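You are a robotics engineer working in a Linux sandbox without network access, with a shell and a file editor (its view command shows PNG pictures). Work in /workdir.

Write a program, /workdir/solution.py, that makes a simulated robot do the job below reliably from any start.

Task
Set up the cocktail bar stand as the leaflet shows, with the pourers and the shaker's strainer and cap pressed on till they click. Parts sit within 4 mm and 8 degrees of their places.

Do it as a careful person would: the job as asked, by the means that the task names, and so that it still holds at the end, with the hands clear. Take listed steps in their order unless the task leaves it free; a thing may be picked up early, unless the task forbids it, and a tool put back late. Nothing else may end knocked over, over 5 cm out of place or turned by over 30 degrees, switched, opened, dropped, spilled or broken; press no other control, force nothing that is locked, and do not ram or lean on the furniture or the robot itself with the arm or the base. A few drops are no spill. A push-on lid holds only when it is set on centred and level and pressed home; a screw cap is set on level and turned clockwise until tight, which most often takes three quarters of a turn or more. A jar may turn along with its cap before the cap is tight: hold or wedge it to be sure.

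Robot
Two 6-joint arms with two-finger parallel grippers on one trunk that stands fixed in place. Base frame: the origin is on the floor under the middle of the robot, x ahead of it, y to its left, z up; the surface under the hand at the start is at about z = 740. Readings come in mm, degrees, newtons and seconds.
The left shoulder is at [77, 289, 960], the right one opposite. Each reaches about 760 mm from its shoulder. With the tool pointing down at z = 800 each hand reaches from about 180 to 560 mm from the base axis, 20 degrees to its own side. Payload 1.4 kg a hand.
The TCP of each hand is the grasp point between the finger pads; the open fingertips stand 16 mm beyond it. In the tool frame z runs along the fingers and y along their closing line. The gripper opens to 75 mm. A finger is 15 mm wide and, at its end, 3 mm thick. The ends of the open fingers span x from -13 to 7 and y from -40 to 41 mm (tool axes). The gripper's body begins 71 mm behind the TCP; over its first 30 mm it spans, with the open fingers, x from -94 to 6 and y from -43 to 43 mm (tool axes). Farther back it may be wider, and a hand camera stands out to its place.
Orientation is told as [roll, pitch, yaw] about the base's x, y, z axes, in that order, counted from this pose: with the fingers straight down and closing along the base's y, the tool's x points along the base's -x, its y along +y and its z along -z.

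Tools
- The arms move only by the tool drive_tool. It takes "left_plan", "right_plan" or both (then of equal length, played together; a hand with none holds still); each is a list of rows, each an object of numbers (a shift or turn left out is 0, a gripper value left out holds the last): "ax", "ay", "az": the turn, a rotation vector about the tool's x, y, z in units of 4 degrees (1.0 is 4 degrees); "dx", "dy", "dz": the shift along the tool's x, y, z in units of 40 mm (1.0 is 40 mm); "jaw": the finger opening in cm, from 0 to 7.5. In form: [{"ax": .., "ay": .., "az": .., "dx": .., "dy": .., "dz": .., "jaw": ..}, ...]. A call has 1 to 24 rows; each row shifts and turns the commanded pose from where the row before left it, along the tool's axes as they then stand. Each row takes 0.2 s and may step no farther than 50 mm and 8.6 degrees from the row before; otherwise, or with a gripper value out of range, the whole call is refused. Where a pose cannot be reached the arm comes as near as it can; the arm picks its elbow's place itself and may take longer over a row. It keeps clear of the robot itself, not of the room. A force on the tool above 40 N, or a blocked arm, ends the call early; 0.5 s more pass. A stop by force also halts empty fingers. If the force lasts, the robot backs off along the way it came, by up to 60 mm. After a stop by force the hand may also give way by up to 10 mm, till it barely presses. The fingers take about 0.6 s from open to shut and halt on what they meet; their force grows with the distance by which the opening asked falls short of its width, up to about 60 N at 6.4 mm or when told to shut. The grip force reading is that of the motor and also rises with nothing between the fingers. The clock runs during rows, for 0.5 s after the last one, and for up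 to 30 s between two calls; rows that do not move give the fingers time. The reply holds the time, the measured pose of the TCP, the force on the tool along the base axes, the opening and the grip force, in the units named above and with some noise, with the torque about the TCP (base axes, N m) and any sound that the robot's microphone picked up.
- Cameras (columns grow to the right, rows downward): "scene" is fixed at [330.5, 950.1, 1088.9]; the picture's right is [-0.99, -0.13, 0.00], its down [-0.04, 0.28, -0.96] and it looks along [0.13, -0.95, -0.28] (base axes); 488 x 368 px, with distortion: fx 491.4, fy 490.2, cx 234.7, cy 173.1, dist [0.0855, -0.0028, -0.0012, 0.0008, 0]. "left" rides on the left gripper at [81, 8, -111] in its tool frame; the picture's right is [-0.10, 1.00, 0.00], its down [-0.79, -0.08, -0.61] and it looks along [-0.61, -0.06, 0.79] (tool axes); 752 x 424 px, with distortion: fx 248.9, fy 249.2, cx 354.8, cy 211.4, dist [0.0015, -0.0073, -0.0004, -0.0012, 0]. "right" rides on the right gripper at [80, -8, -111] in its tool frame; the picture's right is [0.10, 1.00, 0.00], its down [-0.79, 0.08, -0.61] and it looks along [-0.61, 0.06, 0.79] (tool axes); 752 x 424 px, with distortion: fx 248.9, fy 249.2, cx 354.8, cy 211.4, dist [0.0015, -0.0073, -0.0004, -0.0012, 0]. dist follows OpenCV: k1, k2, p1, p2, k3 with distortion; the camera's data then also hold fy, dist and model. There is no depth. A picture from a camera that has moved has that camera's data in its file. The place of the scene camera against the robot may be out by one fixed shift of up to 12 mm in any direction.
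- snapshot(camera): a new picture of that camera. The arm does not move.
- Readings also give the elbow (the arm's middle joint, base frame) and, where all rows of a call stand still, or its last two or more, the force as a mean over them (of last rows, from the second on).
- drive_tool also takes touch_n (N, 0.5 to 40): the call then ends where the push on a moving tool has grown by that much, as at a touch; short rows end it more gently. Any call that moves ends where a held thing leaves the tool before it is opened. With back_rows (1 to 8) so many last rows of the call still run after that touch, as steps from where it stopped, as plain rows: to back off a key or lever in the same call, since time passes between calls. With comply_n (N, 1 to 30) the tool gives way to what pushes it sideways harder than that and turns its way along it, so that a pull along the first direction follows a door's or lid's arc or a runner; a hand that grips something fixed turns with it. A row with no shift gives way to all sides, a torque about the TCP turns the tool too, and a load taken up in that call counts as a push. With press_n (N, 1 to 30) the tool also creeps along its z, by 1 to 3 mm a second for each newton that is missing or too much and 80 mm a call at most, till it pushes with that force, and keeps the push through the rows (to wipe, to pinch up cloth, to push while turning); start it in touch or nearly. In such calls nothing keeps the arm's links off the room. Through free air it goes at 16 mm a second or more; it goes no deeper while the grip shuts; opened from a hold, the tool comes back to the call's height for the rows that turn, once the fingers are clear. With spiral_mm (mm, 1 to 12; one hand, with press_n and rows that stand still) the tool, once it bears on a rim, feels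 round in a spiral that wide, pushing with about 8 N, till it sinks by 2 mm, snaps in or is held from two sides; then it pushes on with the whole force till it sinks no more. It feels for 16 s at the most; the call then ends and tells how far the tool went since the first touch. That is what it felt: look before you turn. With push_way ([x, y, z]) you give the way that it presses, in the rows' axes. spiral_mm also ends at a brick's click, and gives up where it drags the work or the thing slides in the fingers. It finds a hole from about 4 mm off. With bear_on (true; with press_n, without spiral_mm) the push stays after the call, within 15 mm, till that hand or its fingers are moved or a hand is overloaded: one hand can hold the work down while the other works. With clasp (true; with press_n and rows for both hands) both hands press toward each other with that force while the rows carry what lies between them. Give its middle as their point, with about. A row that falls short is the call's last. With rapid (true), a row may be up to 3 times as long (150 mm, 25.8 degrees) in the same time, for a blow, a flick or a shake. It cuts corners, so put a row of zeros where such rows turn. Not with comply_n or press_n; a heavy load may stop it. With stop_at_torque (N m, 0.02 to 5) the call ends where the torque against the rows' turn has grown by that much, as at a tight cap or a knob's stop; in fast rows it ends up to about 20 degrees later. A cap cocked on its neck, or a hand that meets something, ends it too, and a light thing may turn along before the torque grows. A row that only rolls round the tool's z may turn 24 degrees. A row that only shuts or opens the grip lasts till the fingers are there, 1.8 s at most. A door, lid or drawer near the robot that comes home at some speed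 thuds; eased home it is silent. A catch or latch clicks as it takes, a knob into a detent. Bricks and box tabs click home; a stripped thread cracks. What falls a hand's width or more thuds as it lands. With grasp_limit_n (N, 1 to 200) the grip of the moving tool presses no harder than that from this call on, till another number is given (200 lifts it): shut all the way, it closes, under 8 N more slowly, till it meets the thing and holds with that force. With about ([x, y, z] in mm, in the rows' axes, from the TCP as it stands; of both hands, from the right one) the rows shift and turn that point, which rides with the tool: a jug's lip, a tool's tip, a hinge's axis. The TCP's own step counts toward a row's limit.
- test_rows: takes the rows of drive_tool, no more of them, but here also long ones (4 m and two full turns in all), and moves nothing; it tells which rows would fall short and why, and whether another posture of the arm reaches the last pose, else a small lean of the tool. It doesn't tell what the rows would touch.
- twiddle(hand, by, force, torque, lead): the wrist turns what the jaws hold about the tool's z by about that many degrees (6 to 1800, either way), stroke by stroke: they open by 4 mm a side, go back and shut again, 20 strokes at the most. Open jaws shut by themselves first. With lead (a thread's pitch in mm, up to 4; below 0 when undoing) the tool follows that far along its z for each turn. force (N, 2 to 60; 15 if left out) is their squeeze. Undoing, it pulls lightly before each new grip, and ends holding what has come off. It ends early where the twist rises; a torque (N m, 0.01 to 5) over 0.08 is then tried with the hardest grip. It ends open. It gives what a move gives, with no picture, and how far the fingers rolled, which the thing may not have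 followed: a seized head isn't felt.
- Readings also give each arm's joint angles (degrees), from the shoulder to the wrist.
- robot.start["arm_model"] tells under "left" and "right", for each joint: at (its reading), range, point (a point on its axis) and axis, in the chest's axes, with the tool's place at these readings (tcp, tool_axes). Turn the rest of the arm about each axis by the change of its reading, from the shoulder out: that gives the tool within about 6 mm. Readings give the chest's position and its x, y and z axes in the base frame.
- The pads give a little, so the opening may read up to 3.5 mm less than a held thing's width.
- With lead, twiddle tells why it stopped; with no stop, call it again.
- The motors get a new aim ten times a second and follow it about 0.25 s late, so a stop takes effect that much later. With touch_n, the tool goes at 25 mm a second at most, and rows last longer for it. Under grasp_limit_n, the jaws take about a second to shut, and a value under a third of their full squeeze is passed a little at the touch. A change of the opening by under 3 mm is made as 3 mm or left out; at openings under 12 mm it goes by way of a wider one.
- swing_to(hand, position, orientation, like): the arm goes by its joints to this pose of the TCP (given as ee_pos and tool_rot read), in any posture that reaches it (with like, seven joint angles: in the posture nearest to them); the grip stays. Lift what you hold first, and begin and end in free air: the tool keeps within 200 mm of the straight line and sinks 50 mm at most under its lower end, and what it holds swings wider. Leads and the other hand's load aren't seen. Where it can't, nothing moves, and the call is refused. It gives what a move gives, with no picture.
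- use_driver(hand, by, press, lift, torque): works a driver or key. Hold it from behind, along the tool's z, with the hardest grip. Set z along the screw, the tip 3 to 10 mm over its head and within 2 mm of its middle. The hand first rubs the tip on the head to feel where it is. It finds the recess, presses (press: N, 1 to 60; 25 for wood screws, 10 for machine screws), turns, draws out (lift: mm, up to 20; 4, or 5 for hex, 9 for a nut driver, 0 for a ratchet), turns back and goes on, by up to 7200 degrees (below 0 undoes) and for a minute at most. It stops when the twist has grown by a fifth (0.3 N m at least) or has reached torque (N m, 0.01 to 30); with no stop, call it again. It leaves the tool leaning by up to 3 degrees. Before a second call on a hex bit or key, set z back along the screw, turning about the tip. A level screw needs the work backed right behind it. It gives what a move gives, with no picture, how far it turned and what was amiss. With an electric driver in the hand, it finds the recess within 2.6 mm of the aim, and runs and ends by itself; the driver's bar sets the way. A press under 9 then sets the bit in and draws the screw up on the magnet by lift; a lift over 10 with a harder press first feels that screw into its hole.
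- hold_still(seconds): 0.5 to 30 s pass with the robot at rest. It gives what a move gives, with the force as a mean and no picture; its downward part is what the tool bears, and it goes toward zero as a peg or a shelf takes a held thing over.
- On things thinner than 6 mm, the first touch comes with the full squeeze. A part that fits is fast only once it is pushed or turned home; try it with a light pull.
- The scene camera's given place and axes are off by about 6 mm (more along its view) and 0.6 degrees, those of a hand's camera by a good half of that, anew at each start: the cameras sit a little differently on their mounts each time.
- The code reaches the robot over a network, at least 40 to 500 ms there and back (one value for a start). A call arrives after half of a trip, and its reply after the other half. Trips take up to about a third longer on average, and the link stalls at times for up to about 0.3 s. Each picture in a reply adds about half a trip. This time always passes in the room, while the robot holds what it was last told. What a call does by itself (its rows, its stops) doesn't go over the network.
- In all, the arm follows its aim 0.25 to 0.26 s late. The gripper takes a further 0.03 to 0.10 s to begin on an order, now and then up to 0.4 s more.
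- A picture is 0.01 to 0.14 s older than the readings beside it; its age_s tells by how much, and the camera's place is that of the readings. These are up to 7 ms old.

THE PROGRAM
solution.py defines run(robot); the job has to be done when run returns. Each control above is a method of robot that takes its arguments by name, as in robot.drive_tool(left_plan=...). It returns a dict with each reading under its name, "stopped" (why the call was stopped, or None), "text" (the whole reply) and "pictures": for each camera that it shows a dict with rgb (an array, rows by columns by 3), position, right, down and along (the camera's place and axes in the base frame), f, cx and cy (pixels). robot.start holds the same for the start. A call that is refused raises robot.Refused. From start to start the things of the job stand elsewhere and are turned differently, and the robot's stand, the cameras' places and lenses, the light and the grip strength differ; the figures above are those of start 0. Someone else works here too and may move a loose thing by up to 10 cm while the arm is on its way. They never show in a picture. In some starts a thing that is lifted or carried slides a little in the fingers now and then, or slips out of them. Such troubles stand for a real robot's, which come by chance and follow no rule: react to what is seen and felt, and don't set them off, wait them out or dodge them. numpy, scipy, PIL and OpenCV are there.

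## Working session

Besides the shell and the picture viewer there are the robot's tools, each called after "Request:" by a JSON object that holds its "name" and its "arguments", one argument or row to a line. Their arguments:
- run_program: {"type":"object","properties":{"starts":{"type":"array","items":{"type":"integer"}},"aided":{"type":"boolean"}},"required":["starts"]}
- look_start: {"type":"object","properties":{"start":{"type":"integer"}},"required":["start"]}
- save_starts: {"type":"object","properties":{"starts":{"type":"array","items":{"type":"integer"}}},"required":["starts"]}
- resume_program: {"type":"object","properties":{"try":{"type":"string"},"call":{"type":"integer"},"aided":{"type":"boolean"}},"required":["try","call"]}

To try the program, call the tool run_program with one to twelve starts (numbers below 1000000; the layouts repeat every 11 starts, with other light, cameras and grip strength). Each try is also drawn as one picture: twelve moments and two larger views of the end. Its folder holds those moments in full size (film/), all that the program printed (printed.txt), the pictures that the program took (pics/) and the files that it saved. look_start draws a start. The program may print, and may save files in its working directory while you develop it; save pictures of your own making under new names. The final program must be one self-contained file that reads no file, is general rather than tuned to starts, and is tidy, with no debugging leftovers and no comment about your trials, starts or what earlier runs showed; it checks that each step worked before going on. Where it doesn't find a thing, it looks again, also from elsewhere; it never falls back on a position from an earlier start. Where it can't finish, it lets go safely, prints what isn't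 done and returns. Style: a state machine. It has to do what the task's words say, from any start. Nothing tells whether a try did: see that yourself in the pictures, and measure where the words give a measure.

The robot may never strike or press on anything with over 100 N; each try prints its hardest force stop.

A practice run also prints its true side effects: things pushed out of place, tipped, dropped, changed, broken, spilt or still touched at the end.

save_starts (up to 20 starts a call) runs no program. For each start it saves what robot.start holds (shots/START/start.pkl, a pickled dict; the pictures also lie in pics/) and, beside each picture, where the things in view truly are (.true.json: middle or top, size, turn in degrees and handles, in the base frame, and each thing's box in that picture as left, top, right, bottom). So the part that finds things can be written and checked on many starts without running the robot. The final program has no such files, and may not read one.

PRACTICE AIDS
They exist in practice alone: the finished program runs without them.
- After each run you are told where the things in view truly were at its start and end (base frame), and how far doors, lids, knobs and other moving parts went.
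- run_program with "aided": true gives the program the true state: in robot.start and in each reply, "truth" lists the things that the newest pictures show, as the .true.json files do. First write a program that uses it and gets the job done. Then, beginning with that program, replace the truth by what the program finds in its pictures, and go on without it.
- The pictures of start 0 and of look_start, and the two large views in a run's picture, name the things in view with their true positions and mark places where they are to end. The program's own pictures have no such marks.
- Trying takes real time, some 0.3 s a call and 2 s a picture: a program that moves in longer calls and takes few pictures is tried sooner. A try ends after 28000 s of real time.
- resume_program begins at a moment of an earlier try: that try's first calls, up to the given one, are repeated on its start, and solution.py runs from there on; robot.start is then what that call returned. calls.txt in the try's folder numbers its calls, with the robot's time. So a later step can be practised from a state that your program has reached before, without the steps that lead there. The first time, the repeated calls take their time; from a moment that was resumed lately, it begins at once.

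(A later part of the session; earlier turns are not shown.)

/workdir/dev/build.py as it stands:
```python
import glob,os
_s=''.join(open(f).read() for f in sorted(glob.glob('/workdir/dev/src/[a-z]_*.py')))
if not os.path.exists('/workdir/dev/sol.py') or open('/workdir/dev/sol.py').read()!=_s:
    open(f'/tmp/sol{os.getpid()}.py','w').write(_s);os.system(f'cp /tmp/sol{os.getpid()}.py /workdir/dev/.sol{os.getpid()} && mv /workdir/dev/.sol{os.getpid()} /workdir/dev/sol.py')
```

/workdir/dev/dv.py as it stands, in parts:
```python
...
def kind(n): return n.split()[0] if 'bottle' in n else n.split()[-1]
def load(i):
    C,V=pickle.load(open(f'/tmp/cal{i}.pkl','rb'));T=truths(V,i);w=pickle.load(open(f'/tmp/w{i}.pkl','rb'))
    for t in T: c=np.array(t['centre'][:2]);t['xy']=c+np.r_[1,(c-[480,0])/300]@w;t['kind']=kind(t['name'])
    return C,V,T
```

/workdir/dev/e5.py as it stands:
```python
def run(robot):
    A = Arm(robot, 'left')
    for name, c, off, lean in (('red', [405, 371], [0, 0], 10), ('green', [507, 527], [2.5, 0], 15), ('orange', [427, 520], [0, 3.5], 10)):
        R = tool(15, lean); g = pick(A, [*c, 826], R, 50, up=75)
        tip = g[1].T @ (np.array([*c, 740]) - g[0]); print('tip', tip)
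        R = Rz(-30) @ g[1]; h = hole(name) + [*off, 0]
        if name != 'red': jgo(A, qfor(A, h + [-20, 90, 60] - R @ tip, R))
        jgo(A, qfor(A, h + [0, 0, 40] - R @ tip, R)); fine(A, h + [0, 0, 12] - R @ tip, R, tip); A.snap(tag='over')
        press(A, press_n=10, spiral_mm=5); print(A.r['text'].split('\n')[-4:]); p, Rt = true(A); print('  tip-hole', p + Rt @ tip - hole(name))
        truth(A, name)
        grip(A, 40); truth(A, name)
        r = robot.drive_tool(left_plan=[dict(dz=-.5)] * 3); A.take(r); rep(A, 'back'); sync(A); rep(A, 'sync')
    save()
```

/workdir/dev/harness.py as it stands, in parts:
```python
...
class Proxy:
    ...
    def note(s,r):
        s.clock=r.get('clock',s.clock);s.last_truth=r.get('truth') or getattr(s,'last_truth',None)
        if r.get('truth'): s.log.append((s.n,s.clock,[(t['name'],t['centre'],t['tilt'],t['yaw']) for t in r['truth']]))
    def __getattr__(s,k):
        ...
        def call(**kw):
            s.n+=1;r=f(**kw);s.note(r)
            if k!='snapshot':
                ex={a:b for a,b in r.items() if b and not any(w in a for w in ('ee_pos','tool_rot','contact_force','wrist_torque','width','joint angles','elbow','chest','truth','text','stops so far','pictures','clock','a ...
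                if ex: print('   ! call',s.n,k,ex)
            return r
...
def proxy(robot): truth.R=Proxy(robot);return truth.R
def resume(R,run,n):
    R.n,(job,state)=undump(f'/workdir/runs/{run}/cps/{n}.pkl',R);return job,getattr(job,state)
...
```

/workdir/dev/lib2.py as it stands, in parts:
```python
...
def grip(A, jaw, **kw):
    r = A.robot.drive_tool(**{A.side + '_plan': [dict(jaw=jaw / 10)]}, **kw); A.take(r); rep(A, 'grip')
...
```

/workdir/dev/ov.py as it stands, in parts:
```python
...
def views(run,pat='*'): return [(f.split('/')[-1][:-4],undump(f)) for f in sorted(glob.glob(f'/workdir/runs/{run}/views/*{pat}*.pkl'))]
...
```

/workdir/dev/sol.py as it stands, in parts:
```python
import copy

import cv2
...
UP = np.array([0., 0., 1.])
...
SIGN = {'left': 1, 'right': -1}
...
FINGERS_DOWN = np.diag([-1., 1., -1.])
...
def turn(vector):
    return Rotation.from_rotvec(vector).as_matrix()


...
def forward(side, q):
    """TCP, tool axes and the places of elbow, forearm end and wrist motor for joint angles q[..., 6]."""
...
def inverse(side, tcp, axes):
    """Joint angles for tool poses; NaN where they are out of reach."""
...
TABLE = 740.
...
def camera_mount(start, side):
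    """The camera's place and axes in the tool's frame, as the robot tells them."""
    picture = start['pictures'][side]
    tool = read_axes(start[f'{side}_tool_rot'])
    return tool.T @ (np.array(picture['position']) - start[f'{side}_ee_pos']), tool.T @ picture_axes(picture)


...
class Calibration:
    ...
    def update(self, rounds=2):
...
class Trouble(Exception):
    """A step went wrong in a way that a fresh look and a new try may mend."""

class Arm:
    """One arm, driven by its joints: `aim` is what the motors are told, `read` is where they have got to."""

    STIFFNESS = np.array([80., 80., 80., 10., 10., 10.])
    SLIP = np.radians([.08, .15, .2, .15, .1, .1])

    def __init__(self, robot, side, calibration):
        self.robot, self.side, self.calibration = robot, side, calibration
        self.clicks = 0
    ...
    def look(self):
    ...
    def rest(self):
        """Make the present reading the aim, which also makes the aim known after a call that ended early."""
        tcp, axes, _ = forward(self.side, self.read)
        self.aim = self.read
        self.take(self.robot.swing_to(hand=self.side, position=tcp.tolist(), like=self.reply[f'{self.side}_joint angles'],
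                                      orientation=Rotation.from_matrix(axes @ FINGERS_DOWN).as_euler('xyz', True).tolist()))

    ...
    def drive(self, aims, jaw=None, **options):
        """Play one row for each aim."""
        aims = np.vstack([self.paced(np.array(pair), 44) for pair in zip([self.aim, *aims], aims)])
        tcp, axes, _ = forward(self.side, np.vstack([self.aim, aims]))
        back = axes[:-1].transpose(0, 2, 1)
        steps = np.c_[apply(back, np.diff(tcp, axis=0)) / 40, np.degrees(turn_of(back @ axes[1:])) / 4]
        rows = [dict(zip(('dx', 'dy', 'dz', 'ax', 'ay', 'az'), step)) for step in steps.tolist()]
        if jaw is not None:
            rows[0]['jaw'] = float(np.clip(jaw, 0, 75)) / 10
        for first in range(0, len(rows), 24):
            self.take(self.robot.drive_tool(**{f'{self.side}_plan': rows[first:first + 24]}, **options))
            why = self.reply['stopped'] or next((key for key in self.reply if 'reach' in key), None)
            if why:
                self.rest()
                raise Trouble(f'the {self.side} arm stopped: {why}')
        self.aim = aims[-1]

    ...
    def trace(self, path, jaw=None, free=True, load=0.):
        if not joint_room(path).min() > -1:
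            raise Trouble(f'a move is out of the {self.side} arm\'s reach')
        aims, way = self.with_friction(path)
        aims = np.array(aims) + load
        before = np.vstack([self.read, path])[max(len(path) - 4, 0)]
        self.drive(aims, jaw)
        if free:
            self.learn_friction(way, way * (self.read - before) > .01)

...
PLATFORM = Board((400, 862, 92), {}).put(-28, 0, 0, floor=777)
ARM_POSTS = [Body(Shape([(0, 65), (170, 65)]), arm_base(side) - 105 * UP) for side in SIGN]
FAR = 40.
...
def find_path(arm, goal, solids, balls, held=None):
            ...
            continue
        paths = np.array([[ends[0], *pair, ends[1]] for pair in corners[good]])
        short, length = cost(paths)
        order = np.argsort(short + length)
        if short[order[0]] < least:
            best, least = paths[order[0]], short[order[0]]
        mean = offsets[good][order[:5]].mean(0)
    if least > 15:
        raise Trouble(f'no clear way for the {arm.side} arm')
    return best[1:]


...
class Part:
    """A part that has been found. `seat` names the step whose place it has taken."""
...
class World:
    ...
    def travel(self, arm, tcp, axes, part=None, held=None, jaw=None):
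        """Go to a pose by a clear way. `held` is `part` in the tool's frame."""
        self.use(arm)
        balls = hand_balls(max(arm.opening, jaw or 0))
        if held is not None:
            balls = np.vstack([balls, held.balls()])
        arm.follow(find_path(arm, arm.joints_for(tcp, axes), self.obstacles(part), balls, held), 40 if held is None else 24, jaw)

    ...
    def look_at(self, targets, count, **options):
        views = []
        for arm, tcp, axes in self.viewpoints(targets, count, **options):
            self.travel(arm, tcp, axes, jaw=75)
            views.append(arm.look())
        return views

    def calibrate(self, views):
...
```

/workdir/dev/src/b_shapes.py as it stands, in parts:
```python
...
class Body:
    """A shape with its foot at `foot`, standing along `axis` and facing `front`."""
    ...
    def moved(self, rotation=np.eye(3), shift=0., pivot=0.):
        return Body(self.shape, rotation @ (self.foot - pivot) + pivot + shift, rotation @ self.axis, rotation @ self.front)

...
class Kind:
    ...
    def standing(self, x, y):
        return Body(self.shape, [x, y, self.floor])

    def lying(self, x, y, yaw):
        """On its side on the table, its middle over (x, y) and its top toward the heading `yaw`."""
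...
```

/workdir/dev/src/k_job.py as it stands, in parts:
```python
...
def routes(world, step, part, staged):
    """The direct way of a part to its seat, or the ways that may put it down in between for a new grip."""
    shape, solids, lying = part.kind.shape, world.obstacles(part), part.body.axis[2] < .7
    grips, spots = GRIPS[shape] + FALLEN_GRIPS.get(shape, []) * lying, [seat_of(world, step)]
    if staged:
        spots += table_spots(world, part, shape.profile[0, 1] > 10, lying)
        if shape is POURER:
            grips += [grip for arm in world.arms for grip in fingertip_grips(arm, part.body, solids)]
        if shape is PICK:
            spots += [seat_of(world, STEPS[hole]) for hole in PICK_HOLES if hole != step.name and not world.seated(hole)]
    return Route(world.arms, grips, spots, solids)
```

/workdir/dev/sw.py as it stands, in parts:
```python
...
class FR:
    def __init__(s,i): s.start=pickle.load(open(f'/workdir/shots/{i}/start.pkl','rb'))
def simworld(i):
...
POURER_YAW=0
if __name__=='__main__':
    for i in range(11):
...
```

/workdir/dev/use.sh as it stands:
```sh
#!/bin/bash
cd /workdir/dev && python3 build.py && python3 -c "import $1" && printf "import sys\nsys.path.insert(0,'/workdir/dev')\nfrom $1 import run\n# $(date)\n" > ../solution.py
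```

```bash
        body, found = refit_resting(world, part, view, .7)
        say('  left', body.foot - part.body.foot, ang(body.axes @ part.body.axes.T), round(found, 2), truth(part.kind, body))  #dbg
        keep(view, 'left_' + part.kind.name, body=body, was=part.body, solids=world.solids(part))  #dbg
        if found < .1:
            world.lose(part)
            self.part = None
            raise Trouble('the part is not where it was put')
        if not part.seat:
            part.body = body
        elif part.kind.shape is BOTTLE:
            return self.check_label
        elif part.kind.shape is POURER and part.clicked:
            self.part = world.seated(self.step.base)
            return self.check_label
        return self.choose

    def check_label(self):
        part = self.part
        seen = sight_label(self.world, part)
        part.body = Body(BOTTLE, seat_of(self.world, STEPS[part.seat]).body.foot, UP, seen.front)
        error = wrap(np.arctan2(*self.world.stand.axes[1::-1, 0]) - np.arctan2(*-seen.front[1::-1]))
        say('  label error', np.degrees(error).round(1), truth(part.kind, seen), 'stand', np.degrees(self.world.calibration.state[2]).round(1))  #dbg
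        if abs(error) < self.LABEL_TOLERANCE or self.twists > 6:
            return self.choose
        self.twists += 1
        self.place = part.body.moved(turn(np.clip(error, -.7, .7) * UP), 0, part.body.foot)
        return self.plan_in_seat(self.place, self.twist)

    def twist(self):
        arm, body = self.arm, self.grip.held.carried(*self.arm.pose)
        self.part.body = Body(BOTTLE, body.foot, UP, self.place.front)
        tcp, axes = self.grip.poses(self.part.body, np.eye(3))
        arm.slide(tcp, axes, 4, free=False, pivot=self.grip.held.foot)
        arm.settle(tcp, axes, PADS, (2, 2, 2, .04, .04, .015), 4)
        self.part.body = self.place
        return self.release

    # ------------------------------------------------------------ mending and ending

    def note(self, trouble):
        name = self.step and self.step.name
        print(f'{name or "survey"}: {trouble}')
        self.setbacks[name] += 1
        if self.setbacks[name] > self.PATIENCE + 4:
            return self.report
        return self.recover if self.step else self.survey

    def recover(self):
        world, arm, part = self.world, self.world.active, self.part
        if part is None:
            return self.choose
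        arm.relax()
        if self.in_hand and arm.opening > self.grip.width / 2:
            part.clicked = part.seat is not None and world.clicks() > self.clicks and self.step.base is not None and part.kind is self.step.kind
            if part.clicked or self.after_grasp == self.twist or self.setbacks[self.step.name] > self.PATIENCE + 2:
                return self.release
            if self.after_grasp == self.press:
                self.route = Route([], [], [seat_of(world, self.step)], world.obstacles(part))
            part.seat = None
            arm.lift(40, 5)
            return self.carry if self.setbacks[self.step.name] % 2 and self.can_try(self.step) else self.put_away
        if self.in_hand:
            part.body, self.in_hand = self.grip.held.carried(*arm.pose), False
        if arm is self.arm:
            arm.set_jaw(max(arm.opening, self.grip.opening))
            arm.lift(min(part.body.at(part.body.shape.length)[2] + 50 - arm.pose[0][2], 70), 6)
        if part.seat:
            return self.inspect
        world.lose(part)
        return self.choose

    def finish(self):
        self.world.park()
        return self.report

    def report(self):
        undone = [name for name, step in STEPS.items() if not self.is_done(step)]
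        print('Not done: ' + ', '.join(undone) if undone else 'The stand is set up.')


def run(robot):
    job = Job(robot)
    state = job.survey
    while state:
        try:
            state = state()
        except (Trouble, robot.Refused) as trouble:
            state = job.note(trouble)
E
python3 - <<'E'
def sub(f,a,b,n=1):
    s=open('/workdir/dev/src/'+f).read(); assert s.count(a)>=1,(f,a); open('/workdir/dev/src/'+f,'w').write(s.replace(a,b) if n==0 else s.replace(a,b,n))
sub('h_plan.py','''def hover_height(spot, grip, axes):
    """How far the open hand must rise from its grip to be above the part."""
    top = (spot.body.at([0, spot.body.shape.length])[:, 2] + spot.body.shape.radius * norm(spot.body.axis[:2])).max()
    return np.maximum(top - (spot.body.foot - axes @ grip.held.foot)[..., 2] + 28, 30)
''','''def hover_height(body, grip, axes):
    """How far the open hand must rise from its grip to be above the part."""
    top = (body.at([0, body.shape.length])[:, 2] + body.shape.radius * norm(body.axis[:2])).max()
    return np.maximum(top - (body.foot - axes @ grip.held.foot)[..., 2] + 28, 30)
''')
sub('h_plan.py',"hover_height(spot, grip, axes), spot.rise","hover_height(spot.body, grip, axes), spot.rise")
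sub('l_machine.py',"self.route = Route([], [], [seat_of(world, self.step)], world.obstacles(part))","self.route = Route([arm], [self.grip], [seat_of(world, self.step)], world.obstacles(part))")
E
cat > x7.py <<'E'
from harness import *
import harness
ONLY=None
def run(robot,only=None,res=None):
    R=proxy(robot);job=Job(R);state=job.survey
    if res: job,state=resume(R,*res)
    if only:
        for k in STEPS: job.setbacks[k]=0 if any(k.startswith(o) for o in only) else job.PATIENCE
    t0=time.process_time()
    while state:
        if state.__name__ in('plan','search','recover','finish'): mark(R,job,state)
        else: print(f'[{R.n} {R.clock:.0f}s] {state.__name__}')
        try: state=state()
        except (Trouble,robot.Refused) as e:
            print('TROUBLE',end=' ');state=job.note(e)
    print('cpu',round(time.process_time()-t0))
    harness.summary(R,job)
E
cat > x10.py <<'E'
import x7
def run(robot): x7.run(robot,('stirrer','muddler','pick'))
E
python3 - <<'E'
s=open('/workdir/dev/harness.py').read()
s=s.replace("next(s for s in STEPS if s.name==i[1:])","STEPS[i[1:]]")
s=s.replace("        if isinstance(o,Step): return 'T'+o.name\n","        if isinstance(o,Step): return 'T'+o.name\n        if isinstance(o,Shape) and not any(k.shape is o for k in KINDS.values()): return None\n")
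s=s.replace("'text','pictures'","'text','stops so far','pictures'")
s=s.replace("""    def note(s,r):
        s.clock=r.get('clock',s.clock);s.last_truth=r.get('truth') or getattr(s,'last_truth',None)""","""    def note(s,r):
        s.clock=r.get('clock',s.clock);s.last_truth=r.get('truth') or getattr(s,'last_truth',None)
        if r.get('truth'): s.log.append((s.n,s.clock,[(t['name'],t['centre'],t['tilt'],t['yaw']) for t in r['truth']]))""")
s=s.replace("v=copy.copy(view);v.cache={};","v=copy.copy(view);v.cache={};v.truth=truth.R.last_truth;v.call=truth.R.n;")
s+='''
def summary(R,job):
    pickle.dump(R.log,open('truthlog.pkl','wb'))
    print('setbacks',{k:v for k,v in job.setbacks.items() if v},'calls',R.n,'clock',R.clock)
    print('.'*2400)
'''
open('/workdir/dev/harness.py','w').write(s)
E
df -h /workdir | tail -1; du -sh /workdir/runs; ./use.sh x10; cat ../solution.py
```

```text
/dev/vda        252G  3.1G   79G   4% /
1.4G	/workdir/runs
import sys
sys.path.insert(0,'/workdir/dev')
from x10 import run
# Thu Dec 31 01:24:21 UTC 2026
```

Request:
{"name": "run_program", "arguments": {
  "starts": [1,3],
  "aided": true
}}

```text
start 1: the program crashed; ended at 186 s after 120 calls; force stops 0; side effects: none; picture: runs/034_start1/film.png
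truly, at the start (base frame, mm): orange bitters bottle middle [596.0, 350.0, 787.0], turned -60.0 degrees; green bitters bottle middle [374.0, 217.0, 787.0], turned 161.0 degrees; red bitters bottle middle [352.0, 320.0, 787.0], turned 128.0 degrees; olive pick middle [455.0, -387.0, 789.0], turned -94.0 degrees; olive pick middle [451.0, -431.0, 789.0], turned -94.0 degrees; olive pick middle [521.0, -240.0, 789.0], turned -95.0 degrees; olive pick middle [515.0, -285.0, 789.0], turned -94.0 degrees; steel stirrer middle [514.0, -347.0, 819.0], turned -94.0 degrees; wooden muddler middle [506.0, -414.0, 815.0], turned -94.0 degrees; olive jar middle [516.0, 254.0, 774.0], turned 45.0 degrees; steel jigger middle [330.0, 135.0, 765.0], turned 160.0 degrees; shaker tin middle [267.0, -246.0, 790.0], turned -172.0 degrees; brass pourer middle [578.0, -320.0, 750.0], turned 100.0 degrees; brass pourer middle [335.0, -60.0, 750.0], turned -72.0 degrees; brass pourer middle [400.0, -304.0, 750.0], turned -77.0 degrees; shaker strainer middle [233.0, -419.0, 762.0], turned 171.0 degrees
truly, at the end (base frame, mm): orange bitters bottle middle [596.0, 350.0, 787.0], turned -60.0 degrees; green bitters bottle middle [374.0, 217.0, 787.0], turned 161.0 degrees; red bitters bottle middle [352.0, 320.0, 787.0], turned 128.0 degrees; olive pick middle [455.0, -387.0, 789.0], turned -94.0 degrees; olive pick middle [451.0, -431.0, 789.0], turned -94.0 degrees; olive pick middle [521.0, -240.0, 789.0], turned -95.0 degrees; olive pick middle [515.0, -285.0, 789.0], turned -94.0 degrees; steel stirrer middle [514.0, -347.0, 819.0], turned -94.0 degrees; wooden muddler middle [506.0, -414.0, 815.0], turned -94.0 degrees; olive jar middle [516.0, 254.0, 774.0], turned 45.0 degrees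; steel jigger middle [330.0, 135.0, 765.0], turned 160.0 degrees; shaker tin middle [267.0, -246.0, 790.0], turned -172.0 degrees; brass pourer middle [578.0, -320.0, 750.0], turned 100.0 degrees; brass pourer middle [335.0, -60.0, 750.0], turned -72.0 degrees; brass pourer middle [400.0, -304.0, 750.0], turned -77.0 degrees; shaker strainer middle [233.0, -419.0, 762.0], turned 171.0 degrees
een [368.  214.9 787.5] [0. 0. 1.] 2.32 T[6, 2, 0] z[740.0, 835.0] tilt0 yaw161.0
  found pick [ 440.  -393.1  789.2] [0. 0. 1.] 2.26 T[15, 6, 0] z[744.0, 835.0] tilt2 yaw-94.0
  found jar [511.  250.9 774. ] [0. 0. 1.] 2.2 T[5, 3, 0] z[740.0, 808.0] tilt0 yaw45.0
  found red [349.  318.9 787.5] [0. 0. 1.] 2.13 T[3, 1, 0] z[740.0, 835.0] tilt0 yaw128.0
  found muddler [ 492.  -420.1  815. ] [0. 0. 1.] 2.05 T[14, 6, 0] z[744.0, 886.0] tilt0 yaw-94.0
  found pick [ 502.  -289.1  789.2] [0. 0. 1.] 2.04 T[13, 4, 0] z[744.0, 835.0] tilt2 yaw-94.0
  found tin [ 255.  -249.1  790. ] [0. 0. 1.] 1.81 T[12, 3, 0] z[740.0, 840.0] tilt0 yaw-172.0
  found pick [ 438.  -438.1  789.2] [0. 0. 1.] 1.8 T[13, 7, 0] z[744.0, 835.0] tilt2 yaw-94.0
  found pick [ 509.  -245.1  789.2] [0. 0. 1.] 1.65 T[12, 5, 0] z[744.0, 835.0] tilt2 yaw-95.0
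  found orange [592.  344.9 787.5] [0. 0. 1.] 1.61 T[4, 5, 0] z[740.0, 835.0] tilt0 yaw-60.0
  found pourer [ 389.2 -310.5  750. ] [ 0.3 -1.   0. ] 1.58 T[11, 6, 0] z[740.0, 760.0] tilt90 yaw-77.0
  found stirrer [ 501.  -352.1  818.5] [0. 0. 1.] 1.52 T[13, 5, 0] z[744.0, 893.0] tilt2 yaw-94.0
  found jigger [323.  131.9 765. ] [0. 0. 1.] 1.49 T[7, 3, 0] z[740.0, 790.0] tilt0 yaw160.0
  found pourer [327.2 -64.5 750. ] [ 0.3 -1.   0. ] 1.39 T[8, 4, 0] z[740.0, 760.0] tilt90 yaw-72.0
  found strainer [ 221.  -422.1  762.5] [0. 0. 1.] 1.23 T[12, 3, 0] z[740.0, 785.0] tilt0 yaw171.0
  found cap [ 424.  -536.1  752. ] [0. 0. 1.] 0.99 
  found pourer [ 560.8 -326.8  750. ] [-0.3  1.   0. ] 0.82 T[17, 7, 0] z[740.0, 760.0] tilt90 yaw100.0
[120 186s] choose
[120 186s] plan
Traceback (most recent call last):
  File "/workdir/dev/x10.py", line 2, in run
    def run(robot): x7.run(robot,('stirrer','muddler','pick'))
                    ~~~~~~^^^^^^^^^^^^^^^^^^^^^^^^^^^^^^^^^^^^
  File "/workdir/dev/x7.py", line 13, in run
    try: state=state()
               ~~~~~^^
  File "/workdir/dev/sol.py", line 1796, in plan
    route = routes(world, step, part, staged)
  File "/workdir/dev/sol.py", line 1732, in routes
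    grips, spots = GRIPS[shape] + FALLEN_GRIPS.get(shape, []) * lying, [seat_of(world, step)]
                                  ~~~~~~~~~~~~~~~~~~~~~~~~~~~~^~~~~~~
TypeError: can't multiply sequence by non-int of type 'numpy.bool'

start 3: the program crashed; ended at 123 s after 65 calls; force stops 0; side effects: none; picture: runs/034_start3/film.png
truly, at the start (base frame, mm): orange bitters bottle middle [393.0, 351.0, 787.0], turned 3.0 degrees; green bitters bottle middle [200.0, 181.0, 787.0], turned -129.0 degrees; red bitters bottle middle [560.0, 339.0, 787.0], turned -73.0 degrees; olive pick middle [445.0, -367.0, 789.0], turned -100.0 degrees; olive pick middle [437.0, -410.0, 789.0], turned -100.0 degrees; olive pick middle [524.0, -226.0, 789.0], turned -100.0 degrees; olive pick middle [514.0, -271.0, 789.0], turned -100.0 degrees; steel stirrer middle [507.0, -332.0, 819.0], turned -100.0 degrees; wooden muddler middle [493.0, -398.0, 815.0], turned -100.0 degrees; olive jar middle [287.0, -44.0, 774.0], turned -32.0 degrees; steel jigger middle [392.0, 291.0, 765.0], turned -176.0 degrees; shaker tin middle [244.0, -221.0, 790.0], turned -120.0 degrees; brass pourer middle [619.0, -443.0, 750.0], turned -124.0 degrees; brass pourer middle [557.0, -98.0, 750.0], turned -24.0 degrees; brass pourer middle [327.0, -151.0, 750.0], turned 180.0 degrees; shaker strainer middle [649.0, -310.0, 762.0], turned 164.0 degrees
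truly, at the end (base frame, mm): orange bitters bottle middle [393.0, 351.0, 787.0], turned 3.0 degrees; green bitters bottle middle [200.0, 181.0, 787.0], turned -129.0 degrees; red bitters bottle middle [560.0, 339.0, 787.0], turned -73.0 degrees; olive pick middle [445.0, -367.0, 789.0], turned -100.0 degrees; olive pick middle [437.0, -410.0, 789.0], turned -100.0 degrees; olive pick middle [524.0, -226.0, 789.0], turned -100.0 degrees; olive pick middle [514.0, -271.0, 789.0], turned -100.0 degrees; steel stirrer middle [507.0, -332.0, 819.0], turned -100.0 degrees; wooden muddler middle [493.0, -398.0, 815.0], turned -100.0 degrees; olive jar middle [287.0, -44.0, 774.0], turned -32.0 degrees; steel jigger middle [392.0, 291.0, 765.0], turned -176.0 degrees; shaker tin middle [244.0, -221.0, 790.0], turned -120.0 degrees; brass pourer middle [619.0, -443.0, 750.0], turned -124.0 degrees; brass pourer middle [557.0, -98.0, 750.0], turned -24.0 degrees; brass pourer middle [327.0, -151.0, 750.0], turned 180.0 degrees; shaker strainer middle [649.0, -310.0, 762.0], turned 164.0 degrees
1.4  789.2] [0. 0. 1.] 2.7 T[-6, 4, 0] z[744.0, 835.0] tilt2 yaw-100.0
  found jar [294.  -45.4 774. ] [0. 0. 1.] 2.4 T[-7, 1, 0] z[740.0, 808.0] tilt0 yaw-32.0
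  found orange [404.  348.6 787.5] [0. 0. 1.] 2.34 T[-11, 2, 0] z[740.0, 835.0] tilt0 yaw3.0
  found pick [ 442.  -414.4  789.2] [0. 0. 1.] 2.23 T[-5, 4, 0] z[744.0, 835.0] tilt2 yaw-100.0
  found muddler [ 502.  -402.4  815. ] [0. 0. 1.] 2.04 T[-9, 4, 0] z[744.0, 886.0] tilt0 yaw-100.0
  found pourer [ 332.5 -153.4  750. ] [-1.  0.  0.] 2.03 T[-6, 2, 0] z[740.0, 760.0] tilt90 yaw180.0
  found cap [ 329.  -401.4  752. ] [0. 0. 1.] 1.95 
  found green [208.  179.6 787.5] [0. 0. 1.] 1.83 T[-8, 1, 0] z[740.0, 835.0] tilt0 yaw-129.0
  found tin [ 251.  -222.4  790. ] [0. 0. 1.] 1.82 T[-7, 1, 0] z[740.0, 840.0] tilt0 yaw-120.0
  found red [571.  336.6 787.5] [0. 0. 1.] 1.8 T[-11, 2, 0] z[740.0, 835.0] tilt0 yaw-73.0
  found pick [ 533.  -231.4  789.2] [0. 0. 1.] 1.78 T[-9, 5, 0] z[744.0, 835.0] tilt2 yaw-100.0
  found pick [ 520.  -273.4  789.2] [0. 0. 1.] 1.74 T[-6, 2, 0] z[744.0, 835.0] tilt2 yaw-100.0
  found jigger [401.  288.6 765. ] [0. 0. 1.] 1.35 T[-9, 2, 0] z[740.0, 790.0] tilt0 yaw-176.0
  found pourer [ 566.9 -101.7  750. ] [ 0.9 -0.5  0. ] 1.27 T[-10, 4, 0] z[740.0, 760.0] tilt90 yaw-24.0
  found stirrer [ 515.  -335.4  818.5] [0. 0. 1.] 1.02 T[-8, 3, 0] z[744.0, 893.0] tilt2 yaw-100.0
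  found pourer [ 624.8 -446.3  750. ] [-0.5 -0.9  0. ] 0.84 T[-6, 3, 0] z[740.0, 760.0] tilt90 yaw-124.0
  found strainer [ 656.  -314.4  762.5] [0. 0. 1.] 0.59 T[-7, 4, 0] z[740.0, 785.0] tilt0 yaw164.0
[65 122s] choose
[65 122s] plan
Traceback (most recent call last):
  File "/workdir/dev/x10.py", line 2, in run
    def run(robot): x7.run(robot,('stirrer','muddler','pick'))
                    ~~~~~~^^^^^^^^^^^^^^^^^^^^^^^^^^^^^^^^^^^^
  File "/workdir/dev/x7.py", line 13, in run
    try: state=state()
               ~~~~~^^
  File "/workdir/dev/sol.py", line 1796, in plan
    route = routes(world, step, part, staged)
  File "/workdir/dev/sol.py", line 1732, in routes
    grips, spots = GRIPS[shape] + FALLEN_GRIPS.get(shape, []) * lying, [seat_of(world, step)]
                                  ~~~~~~~~~~~~~~~~~~~~~~~~~~~~^~~~~~~
TypeError: can't multiply sequence by non-int of type 'numpy.bool'
```

```bash
cd /workdir/dev; head -8 ../runs/034_start1/printed.txt | cut -c1-250; sed -i 's/FALLEN_GRIPS.get(shape, \[\]) \* lying/(FALLEN_GRIPS.get(shape, []) if lying else [])/; s/world.obstacles(part), part.body.axis\[2\] < .7$/world.obstacles(part), bool(part.body.axis[2] < .7)/' src/k_job.py
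cat > mock.py <<'E'
"""smoke test: perfect arm, fake vision"""
from harness import *
import harness,x7,random
class Fake:
    class Refused(Exception): pass
    def __init__(s,i):
        s.start=pickle.load(open(f'/workdir/shots/{i}/start.pkl','rb'));s.job=None;s.w={k:75. for k in SIGN};s.clock=0;s.fail=0
    def bind(s,job): s.job=job;s.q={a.side:a.aim.copy() for a in job.world.arms};s.arm={a.side:a for a in job.world.arms}
    def reply(s,**k):
        r=dict(stopped=None,text='',clock=s.clock,**k)
        for side,q in s.q.items():
            p,A,_=forward(side,q);m=-SIGN[side];d=np.degrees(q)
            r.update({f'{side}_ee_pos':p.tolist(),f'{side}_tool_rot':Rotation.from_matrix(A@FINGERS_DOWN).as_euler('xyz',True).tolist(),f'{side}_width':s.w[side],f'{side}_contact_force':[0,0,0],f'{side}_joint angles':[m*d[0],d[1],0,d[2],d[3],90-m*d[4],m*d[5]]})
        return r
    def swing_to(s,**k): return s.reply()
    def drive_tool(s,**k):
        side='left' if 'left_plan' in k else 'right';p,A,_=forward(side,s.q[side]);j=s.job
        for r in k[side+'_plan']:
            assert np.isfinite(list(r.values())).all()
            p=p+A@[40*r['dx'],40*r['dy'],40*r['dz']];A=A@turn(np.radians([4*r['ax'],4*r['ay'],4*r['az']]));s.clock+=.2
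            if 'jaw' in r: s.w[side]=r['jaw']*10 if r['jaw'] else j.grip.width-1
        q=inverse(side,p,A);assert np.isfinite(q).all();s.q[side]=q
        r=s.reply(heard='snap' if random.random()<.2 else None)
        if random.random()<s.fail:
            r['stopped']='fake';s.arm[side].trail[:,0]=0
            if random.random()<.5: s.w[side]=0;r=s.reply();r['stopped']='slip'
        return r
    def snapshot(s,camera):
        pic=dict(s.start['pictures'][camera]);p,A,_=forward(camera,s.q[camera]);t,M=s.job.world.calibration.told_mount[camera];B=A@M
        pic.update(position=p+A@t,right=B[:,0],down=B[:,1],along=B[:,2]);return dict(pictures={camera:pic})
if __name__=='__main__':
    run_,n,i=sys.argv[1],sys.argv[2],int(sys.argv[3]);F=Fake(i);R=proxy(F);job,state=resume(R,run_,n);F.bind(job);F.fail=float(sys.argv[4])
    for a in job.world.arms: a.read=a.aim.copy();a.trail[:]=[0,.003];a.learn_friction=lambda *a:0
    job.setbacks=dict.fromkeys(job.setbacks,0)
    sol.keep=lambda *a,**k:0
    if len(sys.argv)<6: sol.say=lambda *a:0
    rr=sol.refit_resting;sol.refit_resting=lambda w,p,v,*a:(rr(w,p,v,*a) and p.body,.5)
    rh=sol.refit_held;sol.refit_held=lambda w,p,h,v:(rh(w,p,h,v) and h,.5)
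    rt=sol.refit_tip;sol.refit_tip=lambda a,h,v:(rt(a,h,v) and h,.5)
    fp=sol.find_place;sol.find_place=lambda w,p,s,h,v:fp(w,p,s,h,v) and s.body
    sl=sol.sight_label;sol.sight_label=lambda w,p:sl(w,p) and p.body.moved(turn(random.choice([0,0,.1])*UP),0,p.body.foot)
    def find(s,kinds,views,area,**k):
        x,y=np.mean(area,1)
        if x>400: x,y=330,-330
        for kd in kinds: s.parts.append(Part(kd,kd.lying(x,y,random.random()*7) if kd.lies or random.random()<.5 else kd.standing(x,y)))
    World.find=find
    L=[]
    while state:
        L.append(state.__name__)
        if state.__name__=='choose': print(job.step and job.step.name,' '.join(L));L=[]
        try: state=state()
        except Trouble as e: state=job.note(e)
E
python3 build.py; time python3 mock.py 034_start3 65 3 0 2>&1 | cut -c1-220 | tail -40
```

```text
[0 0s] survey
   ! call 53 drive_tool {'right hand out of reach, approached as far as the arm can': "row 1 (row 1: the arm would meet the robot's body; short by 15.0 mm and 1.0 degrees)"}
TROUBLE survey: the right arm stopped: right hand out of reach, approached as far as the arm can
[54 83s] survey
  found green [368.  214.9 787.5] [0. 0. 1.] 2.32 T[6, 2, 0] z[740.0, 835.0] tilt0 yaw161.0
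  found pick [ 440.  -393.1  789.2] [0. 0. 1.] 2.26 T[15, 6, 0] z[744.0, 835.0] tilt2 yaw-94.0
  found jar [511.  250.9 774. ] [0. 0. 1.] 2.2 T[5, 3, 0] z[740.0, 808.0] tilt0 yaw45.0
  found red [349.  318.9 787.5] [0. 0. 1.] 2.13 T[3, 1, 0] z[740.0, 835.0] tilt0 yaw128.0
   ! call 140 drive_tool {'heard': 'snap'}
green plan approach grasp lift carry insert lower release inspect check_label choose
   ! call 159 drive_tool {'heard': 'snap'}
   ! call 161 drive_tool {'heard': 'snap'}
   ! call 164 drive_tool {'heard': 'snap'}
   ! call 169 drive_tool {'heard': 'snap'}
   ! call 170 drive_tool {'heard': 'snap'}
   ! call 172 drive_tool {'heard': 'snap'}
red plan approach grasp lift carry insert lower release inspect check_label choose
   ! call 186 drive_tool {'heard': 'snap'}
   ! call 187 drive_tool {'heard': 'snap'}
   ! call 196 drive_tool {'heard': 'snap'}
orange pourer plan approach grasp lift carry insert lower release inspect choose
   ! call 205 drive_tool {'heard': 'snap'}
   ! call 207 drive_tool {'heard': 'snap'}
   ! call 209 drive_tool {'heard': 'snap'}
   ! call 211 drive_tool {'heard': 'snap'}
orange pourer plan_press approach grasp press release inspect check_label choose
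   ! call 223 drive_tool {'heard': 'snap'}
   ! call 228 drive_tool {'heard': 'snap'}
   ! call 231 drive_tool {'heard': 'snap'}
   ! call 232 drive_tool {'heard': 'snap'}
green pourer plan approach grasp lift carry insert lower release inspect choose
   ! call 242 drive_tool {'heard': 'snap'}
   ! call 247 drive_tool {'heard': 'snap'}
   ! call 256 drive_tool {'heard': 'snap'}
green pourer plan_press approach grasp press release inspect check_label choose
Traceback (most recent call last):
  File "/workdir/dev/mock.py", line 51, in <module>
    try: state=state()
               ~~~~~^^
  File "/workdir/dev/sol.py", line 1796, in plan
    route = routes(world, step, part, staged)
  File "/workdir/dev/sol.py", line 1734, in routes
    spots += table_spots(world, part, shape.profile[0, 1] > 10, lying)
             ~~~~~~~~~~~^^^^^^^^^^^^^^^^^^^^^^^^^^^^^^^^^^^^^^^^^^^^^^
  File "/workdir/dev/sol.py", line 1724, in table_spots
    bodies += [Body(kind.shape, [x, y, TABLE])] * upright
              ~~~~~~~~~~~~~~~~~~~~~~~~~~~~~~~~~~^~~~~~~~~
TypeError: can't multiply sequence by non-int of type 'numpy.bool'
real	0m11.846s
user	0m19.529s
sys	0m0.456s
```

```bash
cd /workdir/dev; sed -n 52,56p ../runs/034_start1/calls.txt | cut -c1-400; ls ../runs/034_start1/film | head -20
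```

```text
52 81.0 s snapshot
53 81.8 s drive_tool
54 82.6 s swing_to
55 83.4 s swing_to
56 84.1 s swing_to
00_0s.png
01_12s.png
02_29s.png
03_43s.png
04_56s.png
05_76s.png
06_89s.png
07_110s.png
08_125s.png
09_142s.png
10_170s.png
11_186s.png
```

View /workdir/runs/034_start1/film.png

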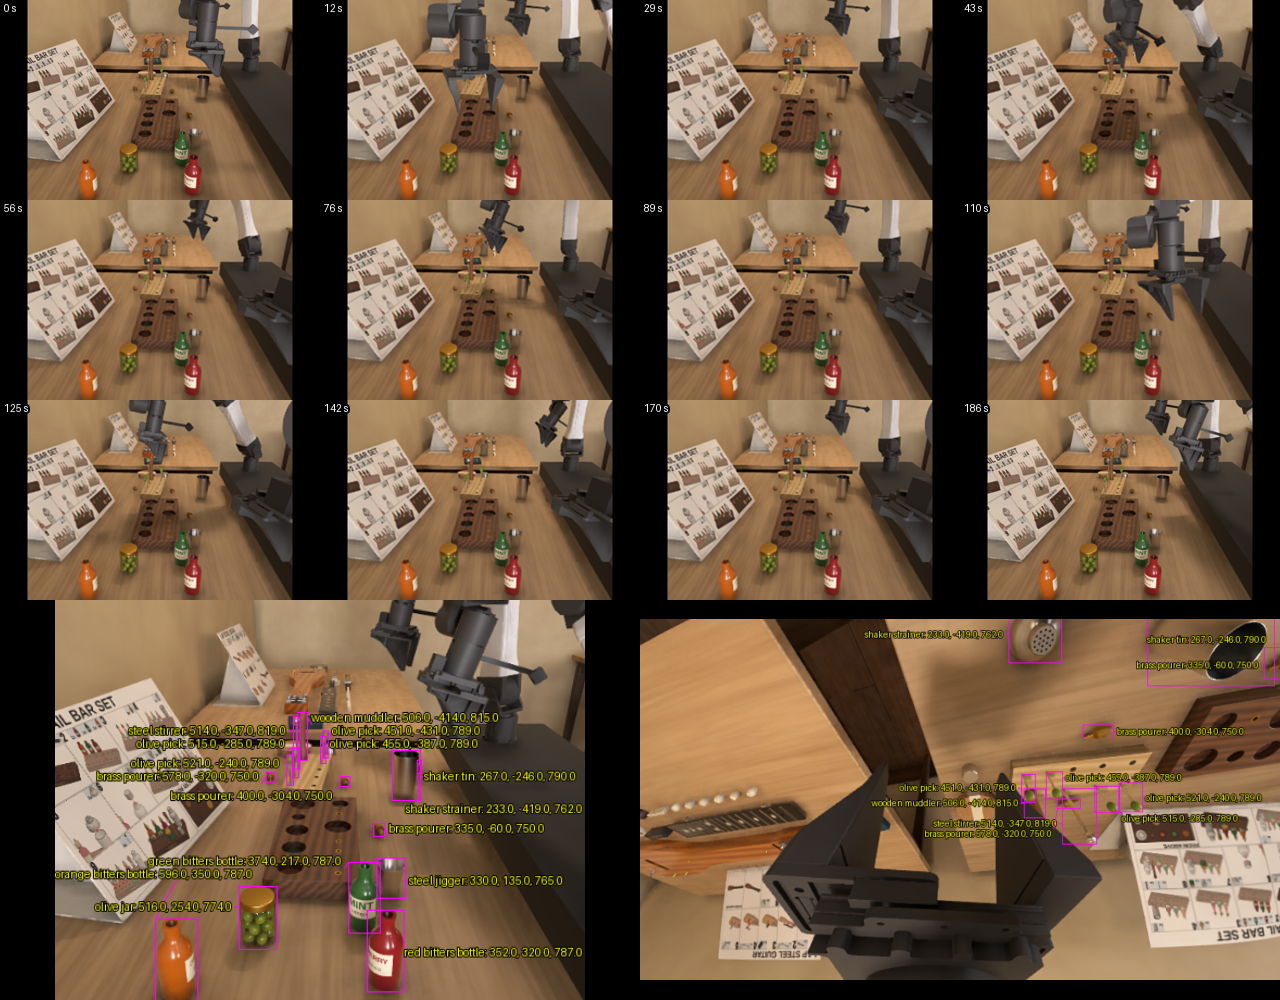

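```bash
cd /workdir/dev; cat > ed.py <<'E'
def sub(f,a,b,n=1):
    import glob
    f=glob.glob('/workdir/dev/src/'+f+'*')[0];s=open(f).read(); assert s.count(a)>=1,(f,a); open(f,'w').write(s.replace(a,b) if n==0 else s.replace(a,b,n))
E
python3 - <<'E'
from ed import sub
sub('g',"(170, 65)]), arm_base","(290, 65)]), arm_base")
sub('i',"""            self.travel(arm, tcp, axes, jaw=75)
            views.append(arm.look())
        return views
""","""            with contextlib.suppress(OutOfReach):
                self.travel(arm, tcp, axes, jaw=75)
                views.append(arm.look())
        return views
""")
sub('a',"import copy\n","import contextlib\nimport copy\n")
sub('f','''class Arm:''','''class OutOfReach(Trouble):
    """The arm cannot get there."""


class Arm:''')
sub('f',"""            why = self.reply['stopped'] or next((key for key in self.reply if 'reach' in key), None)
            if why:
                self.rest()
                raise Trouble(f'the {self.side} arm stopped: {why}')
""","""            why = self.reply['stopped']
            if why or any('reach' in key for key in self.reply):
                self.rest()
                raise Trouble(why) if why else OutOfReach(f'the {self.side} arm fell short')
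""")
sub('f',"raise Trouble(f'a move is out","raise OutOfReach(f'a move is out")
sub('g',"raise Trouble(f'no clear way","raise OutOfReach(f'no clear way")
sub('k',"""            bodies += [Body(kind.shape, [x, y, TABLE])] * upright
            bodies += [kind.lying(x, y, yaw) for yaw in np.radians(np.arange(0, 360, 30))] * lying
""","""            if upright:
                bodies.append(Body(kind.shape, [x, y, TABLE]))
            if lying:
                bodies += [kind.lying(x, y, yaw) for yaw in np.radians(np.arange(0, 360, 30))]
""")
sub('k',"bool(part.body.axis[2] < .7)","part.body.axis[2] < .7")
E
sed -i "s/ex={a:b for a,b in r.items() if b and/ex={a:b for a,b in r.items() if b and not hasattr(s._r,'bind') and/" harness.py
export OMP_NUM_THREADS=1 OPENBLAS_NUM_THREADS=1; python3 build.py; (time python3 mock.py 034_start3 65 3 0 2>&1 | cut -c1-220 | tail -22) & (sleep 1; python3 mock.py 034_start1 120 1 0.03 2>&1 | cut -c1-260 | tail -32); wait
```

```text
stirrer plan approach grasp lift carry sight_tip peck lower release inspect choose
orange plan approach grasp lift carry insert lower release inspect check_label approach grasp twist release inspect check_label choose
green plan approach grasp lift carry insert lower release inspect check_label approach grasp twist release inspect check_label choose
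red plan approach grasp lift carry insert lower release inspect check_label choose
orange pourer plan approach grasp lift carry insert lower release inspect choose
orange pourer plan_press approach grasp press release inspect check_label choose
green pourer plan approach grasp lift carry insert lower release inspect choose
green pourer plan_press approach grasp press release inspect check_label choose
red pourer plan approach grasp lift carry set_down release inspect choose
red pourer plan approach grasp lift carry insert lower release inspect choose
red pourer plan_press approach grasp press release inspect check_label choose
tin plan approach grasp lift carry insert lower release inspect choose
strainer plan approach grasp lift carry insert lower press release inspect choose
cap plan approach grasp lift carry insert lower press release inspect choose
jigger plan approach grasp lift carry insert lower release inspect choose
jar plan approach grasp lift carry insert lower release inspect choose
muddler plan approach grasp lift carry insert lower release inspect choose
pick 1 plan approach grasp lift carry sight_tip peck lower release inspect choose
pick 2 plan approach grasp lift carry sight_tip peck lower release inspect choose
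pick 3 plan approach grasp lift carry sight_tip peck lower release inspect choose
pick 4 plan approach grasp lift carry sight_tip peck lower release inspect choose
The stand is set up.
muddler: slip
muddler plan approach recover choose
muddler search choose
muddler plan approach grasp lift carry insert lower release inspect choose
pick 1: fake
pick 1: slip
pick 1 plan approach grasp lift carry sight_tip recover recover choose
pick 1 search choose
pick 1: fake
pick 1 plan approach recover choose
pick 1 search choose
pick 1 plan approach grasp lift carry sight_tip peck lower release inspect choose
pick 2: slip
pick 2 plan approach recover choose
pick 2 search choose
pick 2: fake
pick 2 plan approach recover choose
pick 2 search choose
pick 2: fake
pick 2 plan approach grasp recover choose
pick 2 search choose
pick 2: slip
pick 2 plan approach grasp lift carry sight_tip peck lower release recover inspect choose
pick 3 plan approach grasp lift carry sight_tip peck lower release inspect choose
pick 4 plan approach grasp lift carry sight_tip peck lower release inspect choose
survey: slip
survey: fake
survey: fake
survey: slip
survey: fake
None finish survey survey survey survey survey choose
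The stand is set up.
real	0m38.183s
user	0m37.502s
sys	0m0.615s
```

```bash
cd /workdir/dev; python3 - <<'E'
from ed import sub
sub('l',"return self.recover if self.step else self.survey","return self.recover if self.step else self.finish if self.world.parts else self.survey")
E
./use.sh x10
```

```text
(no output)
```

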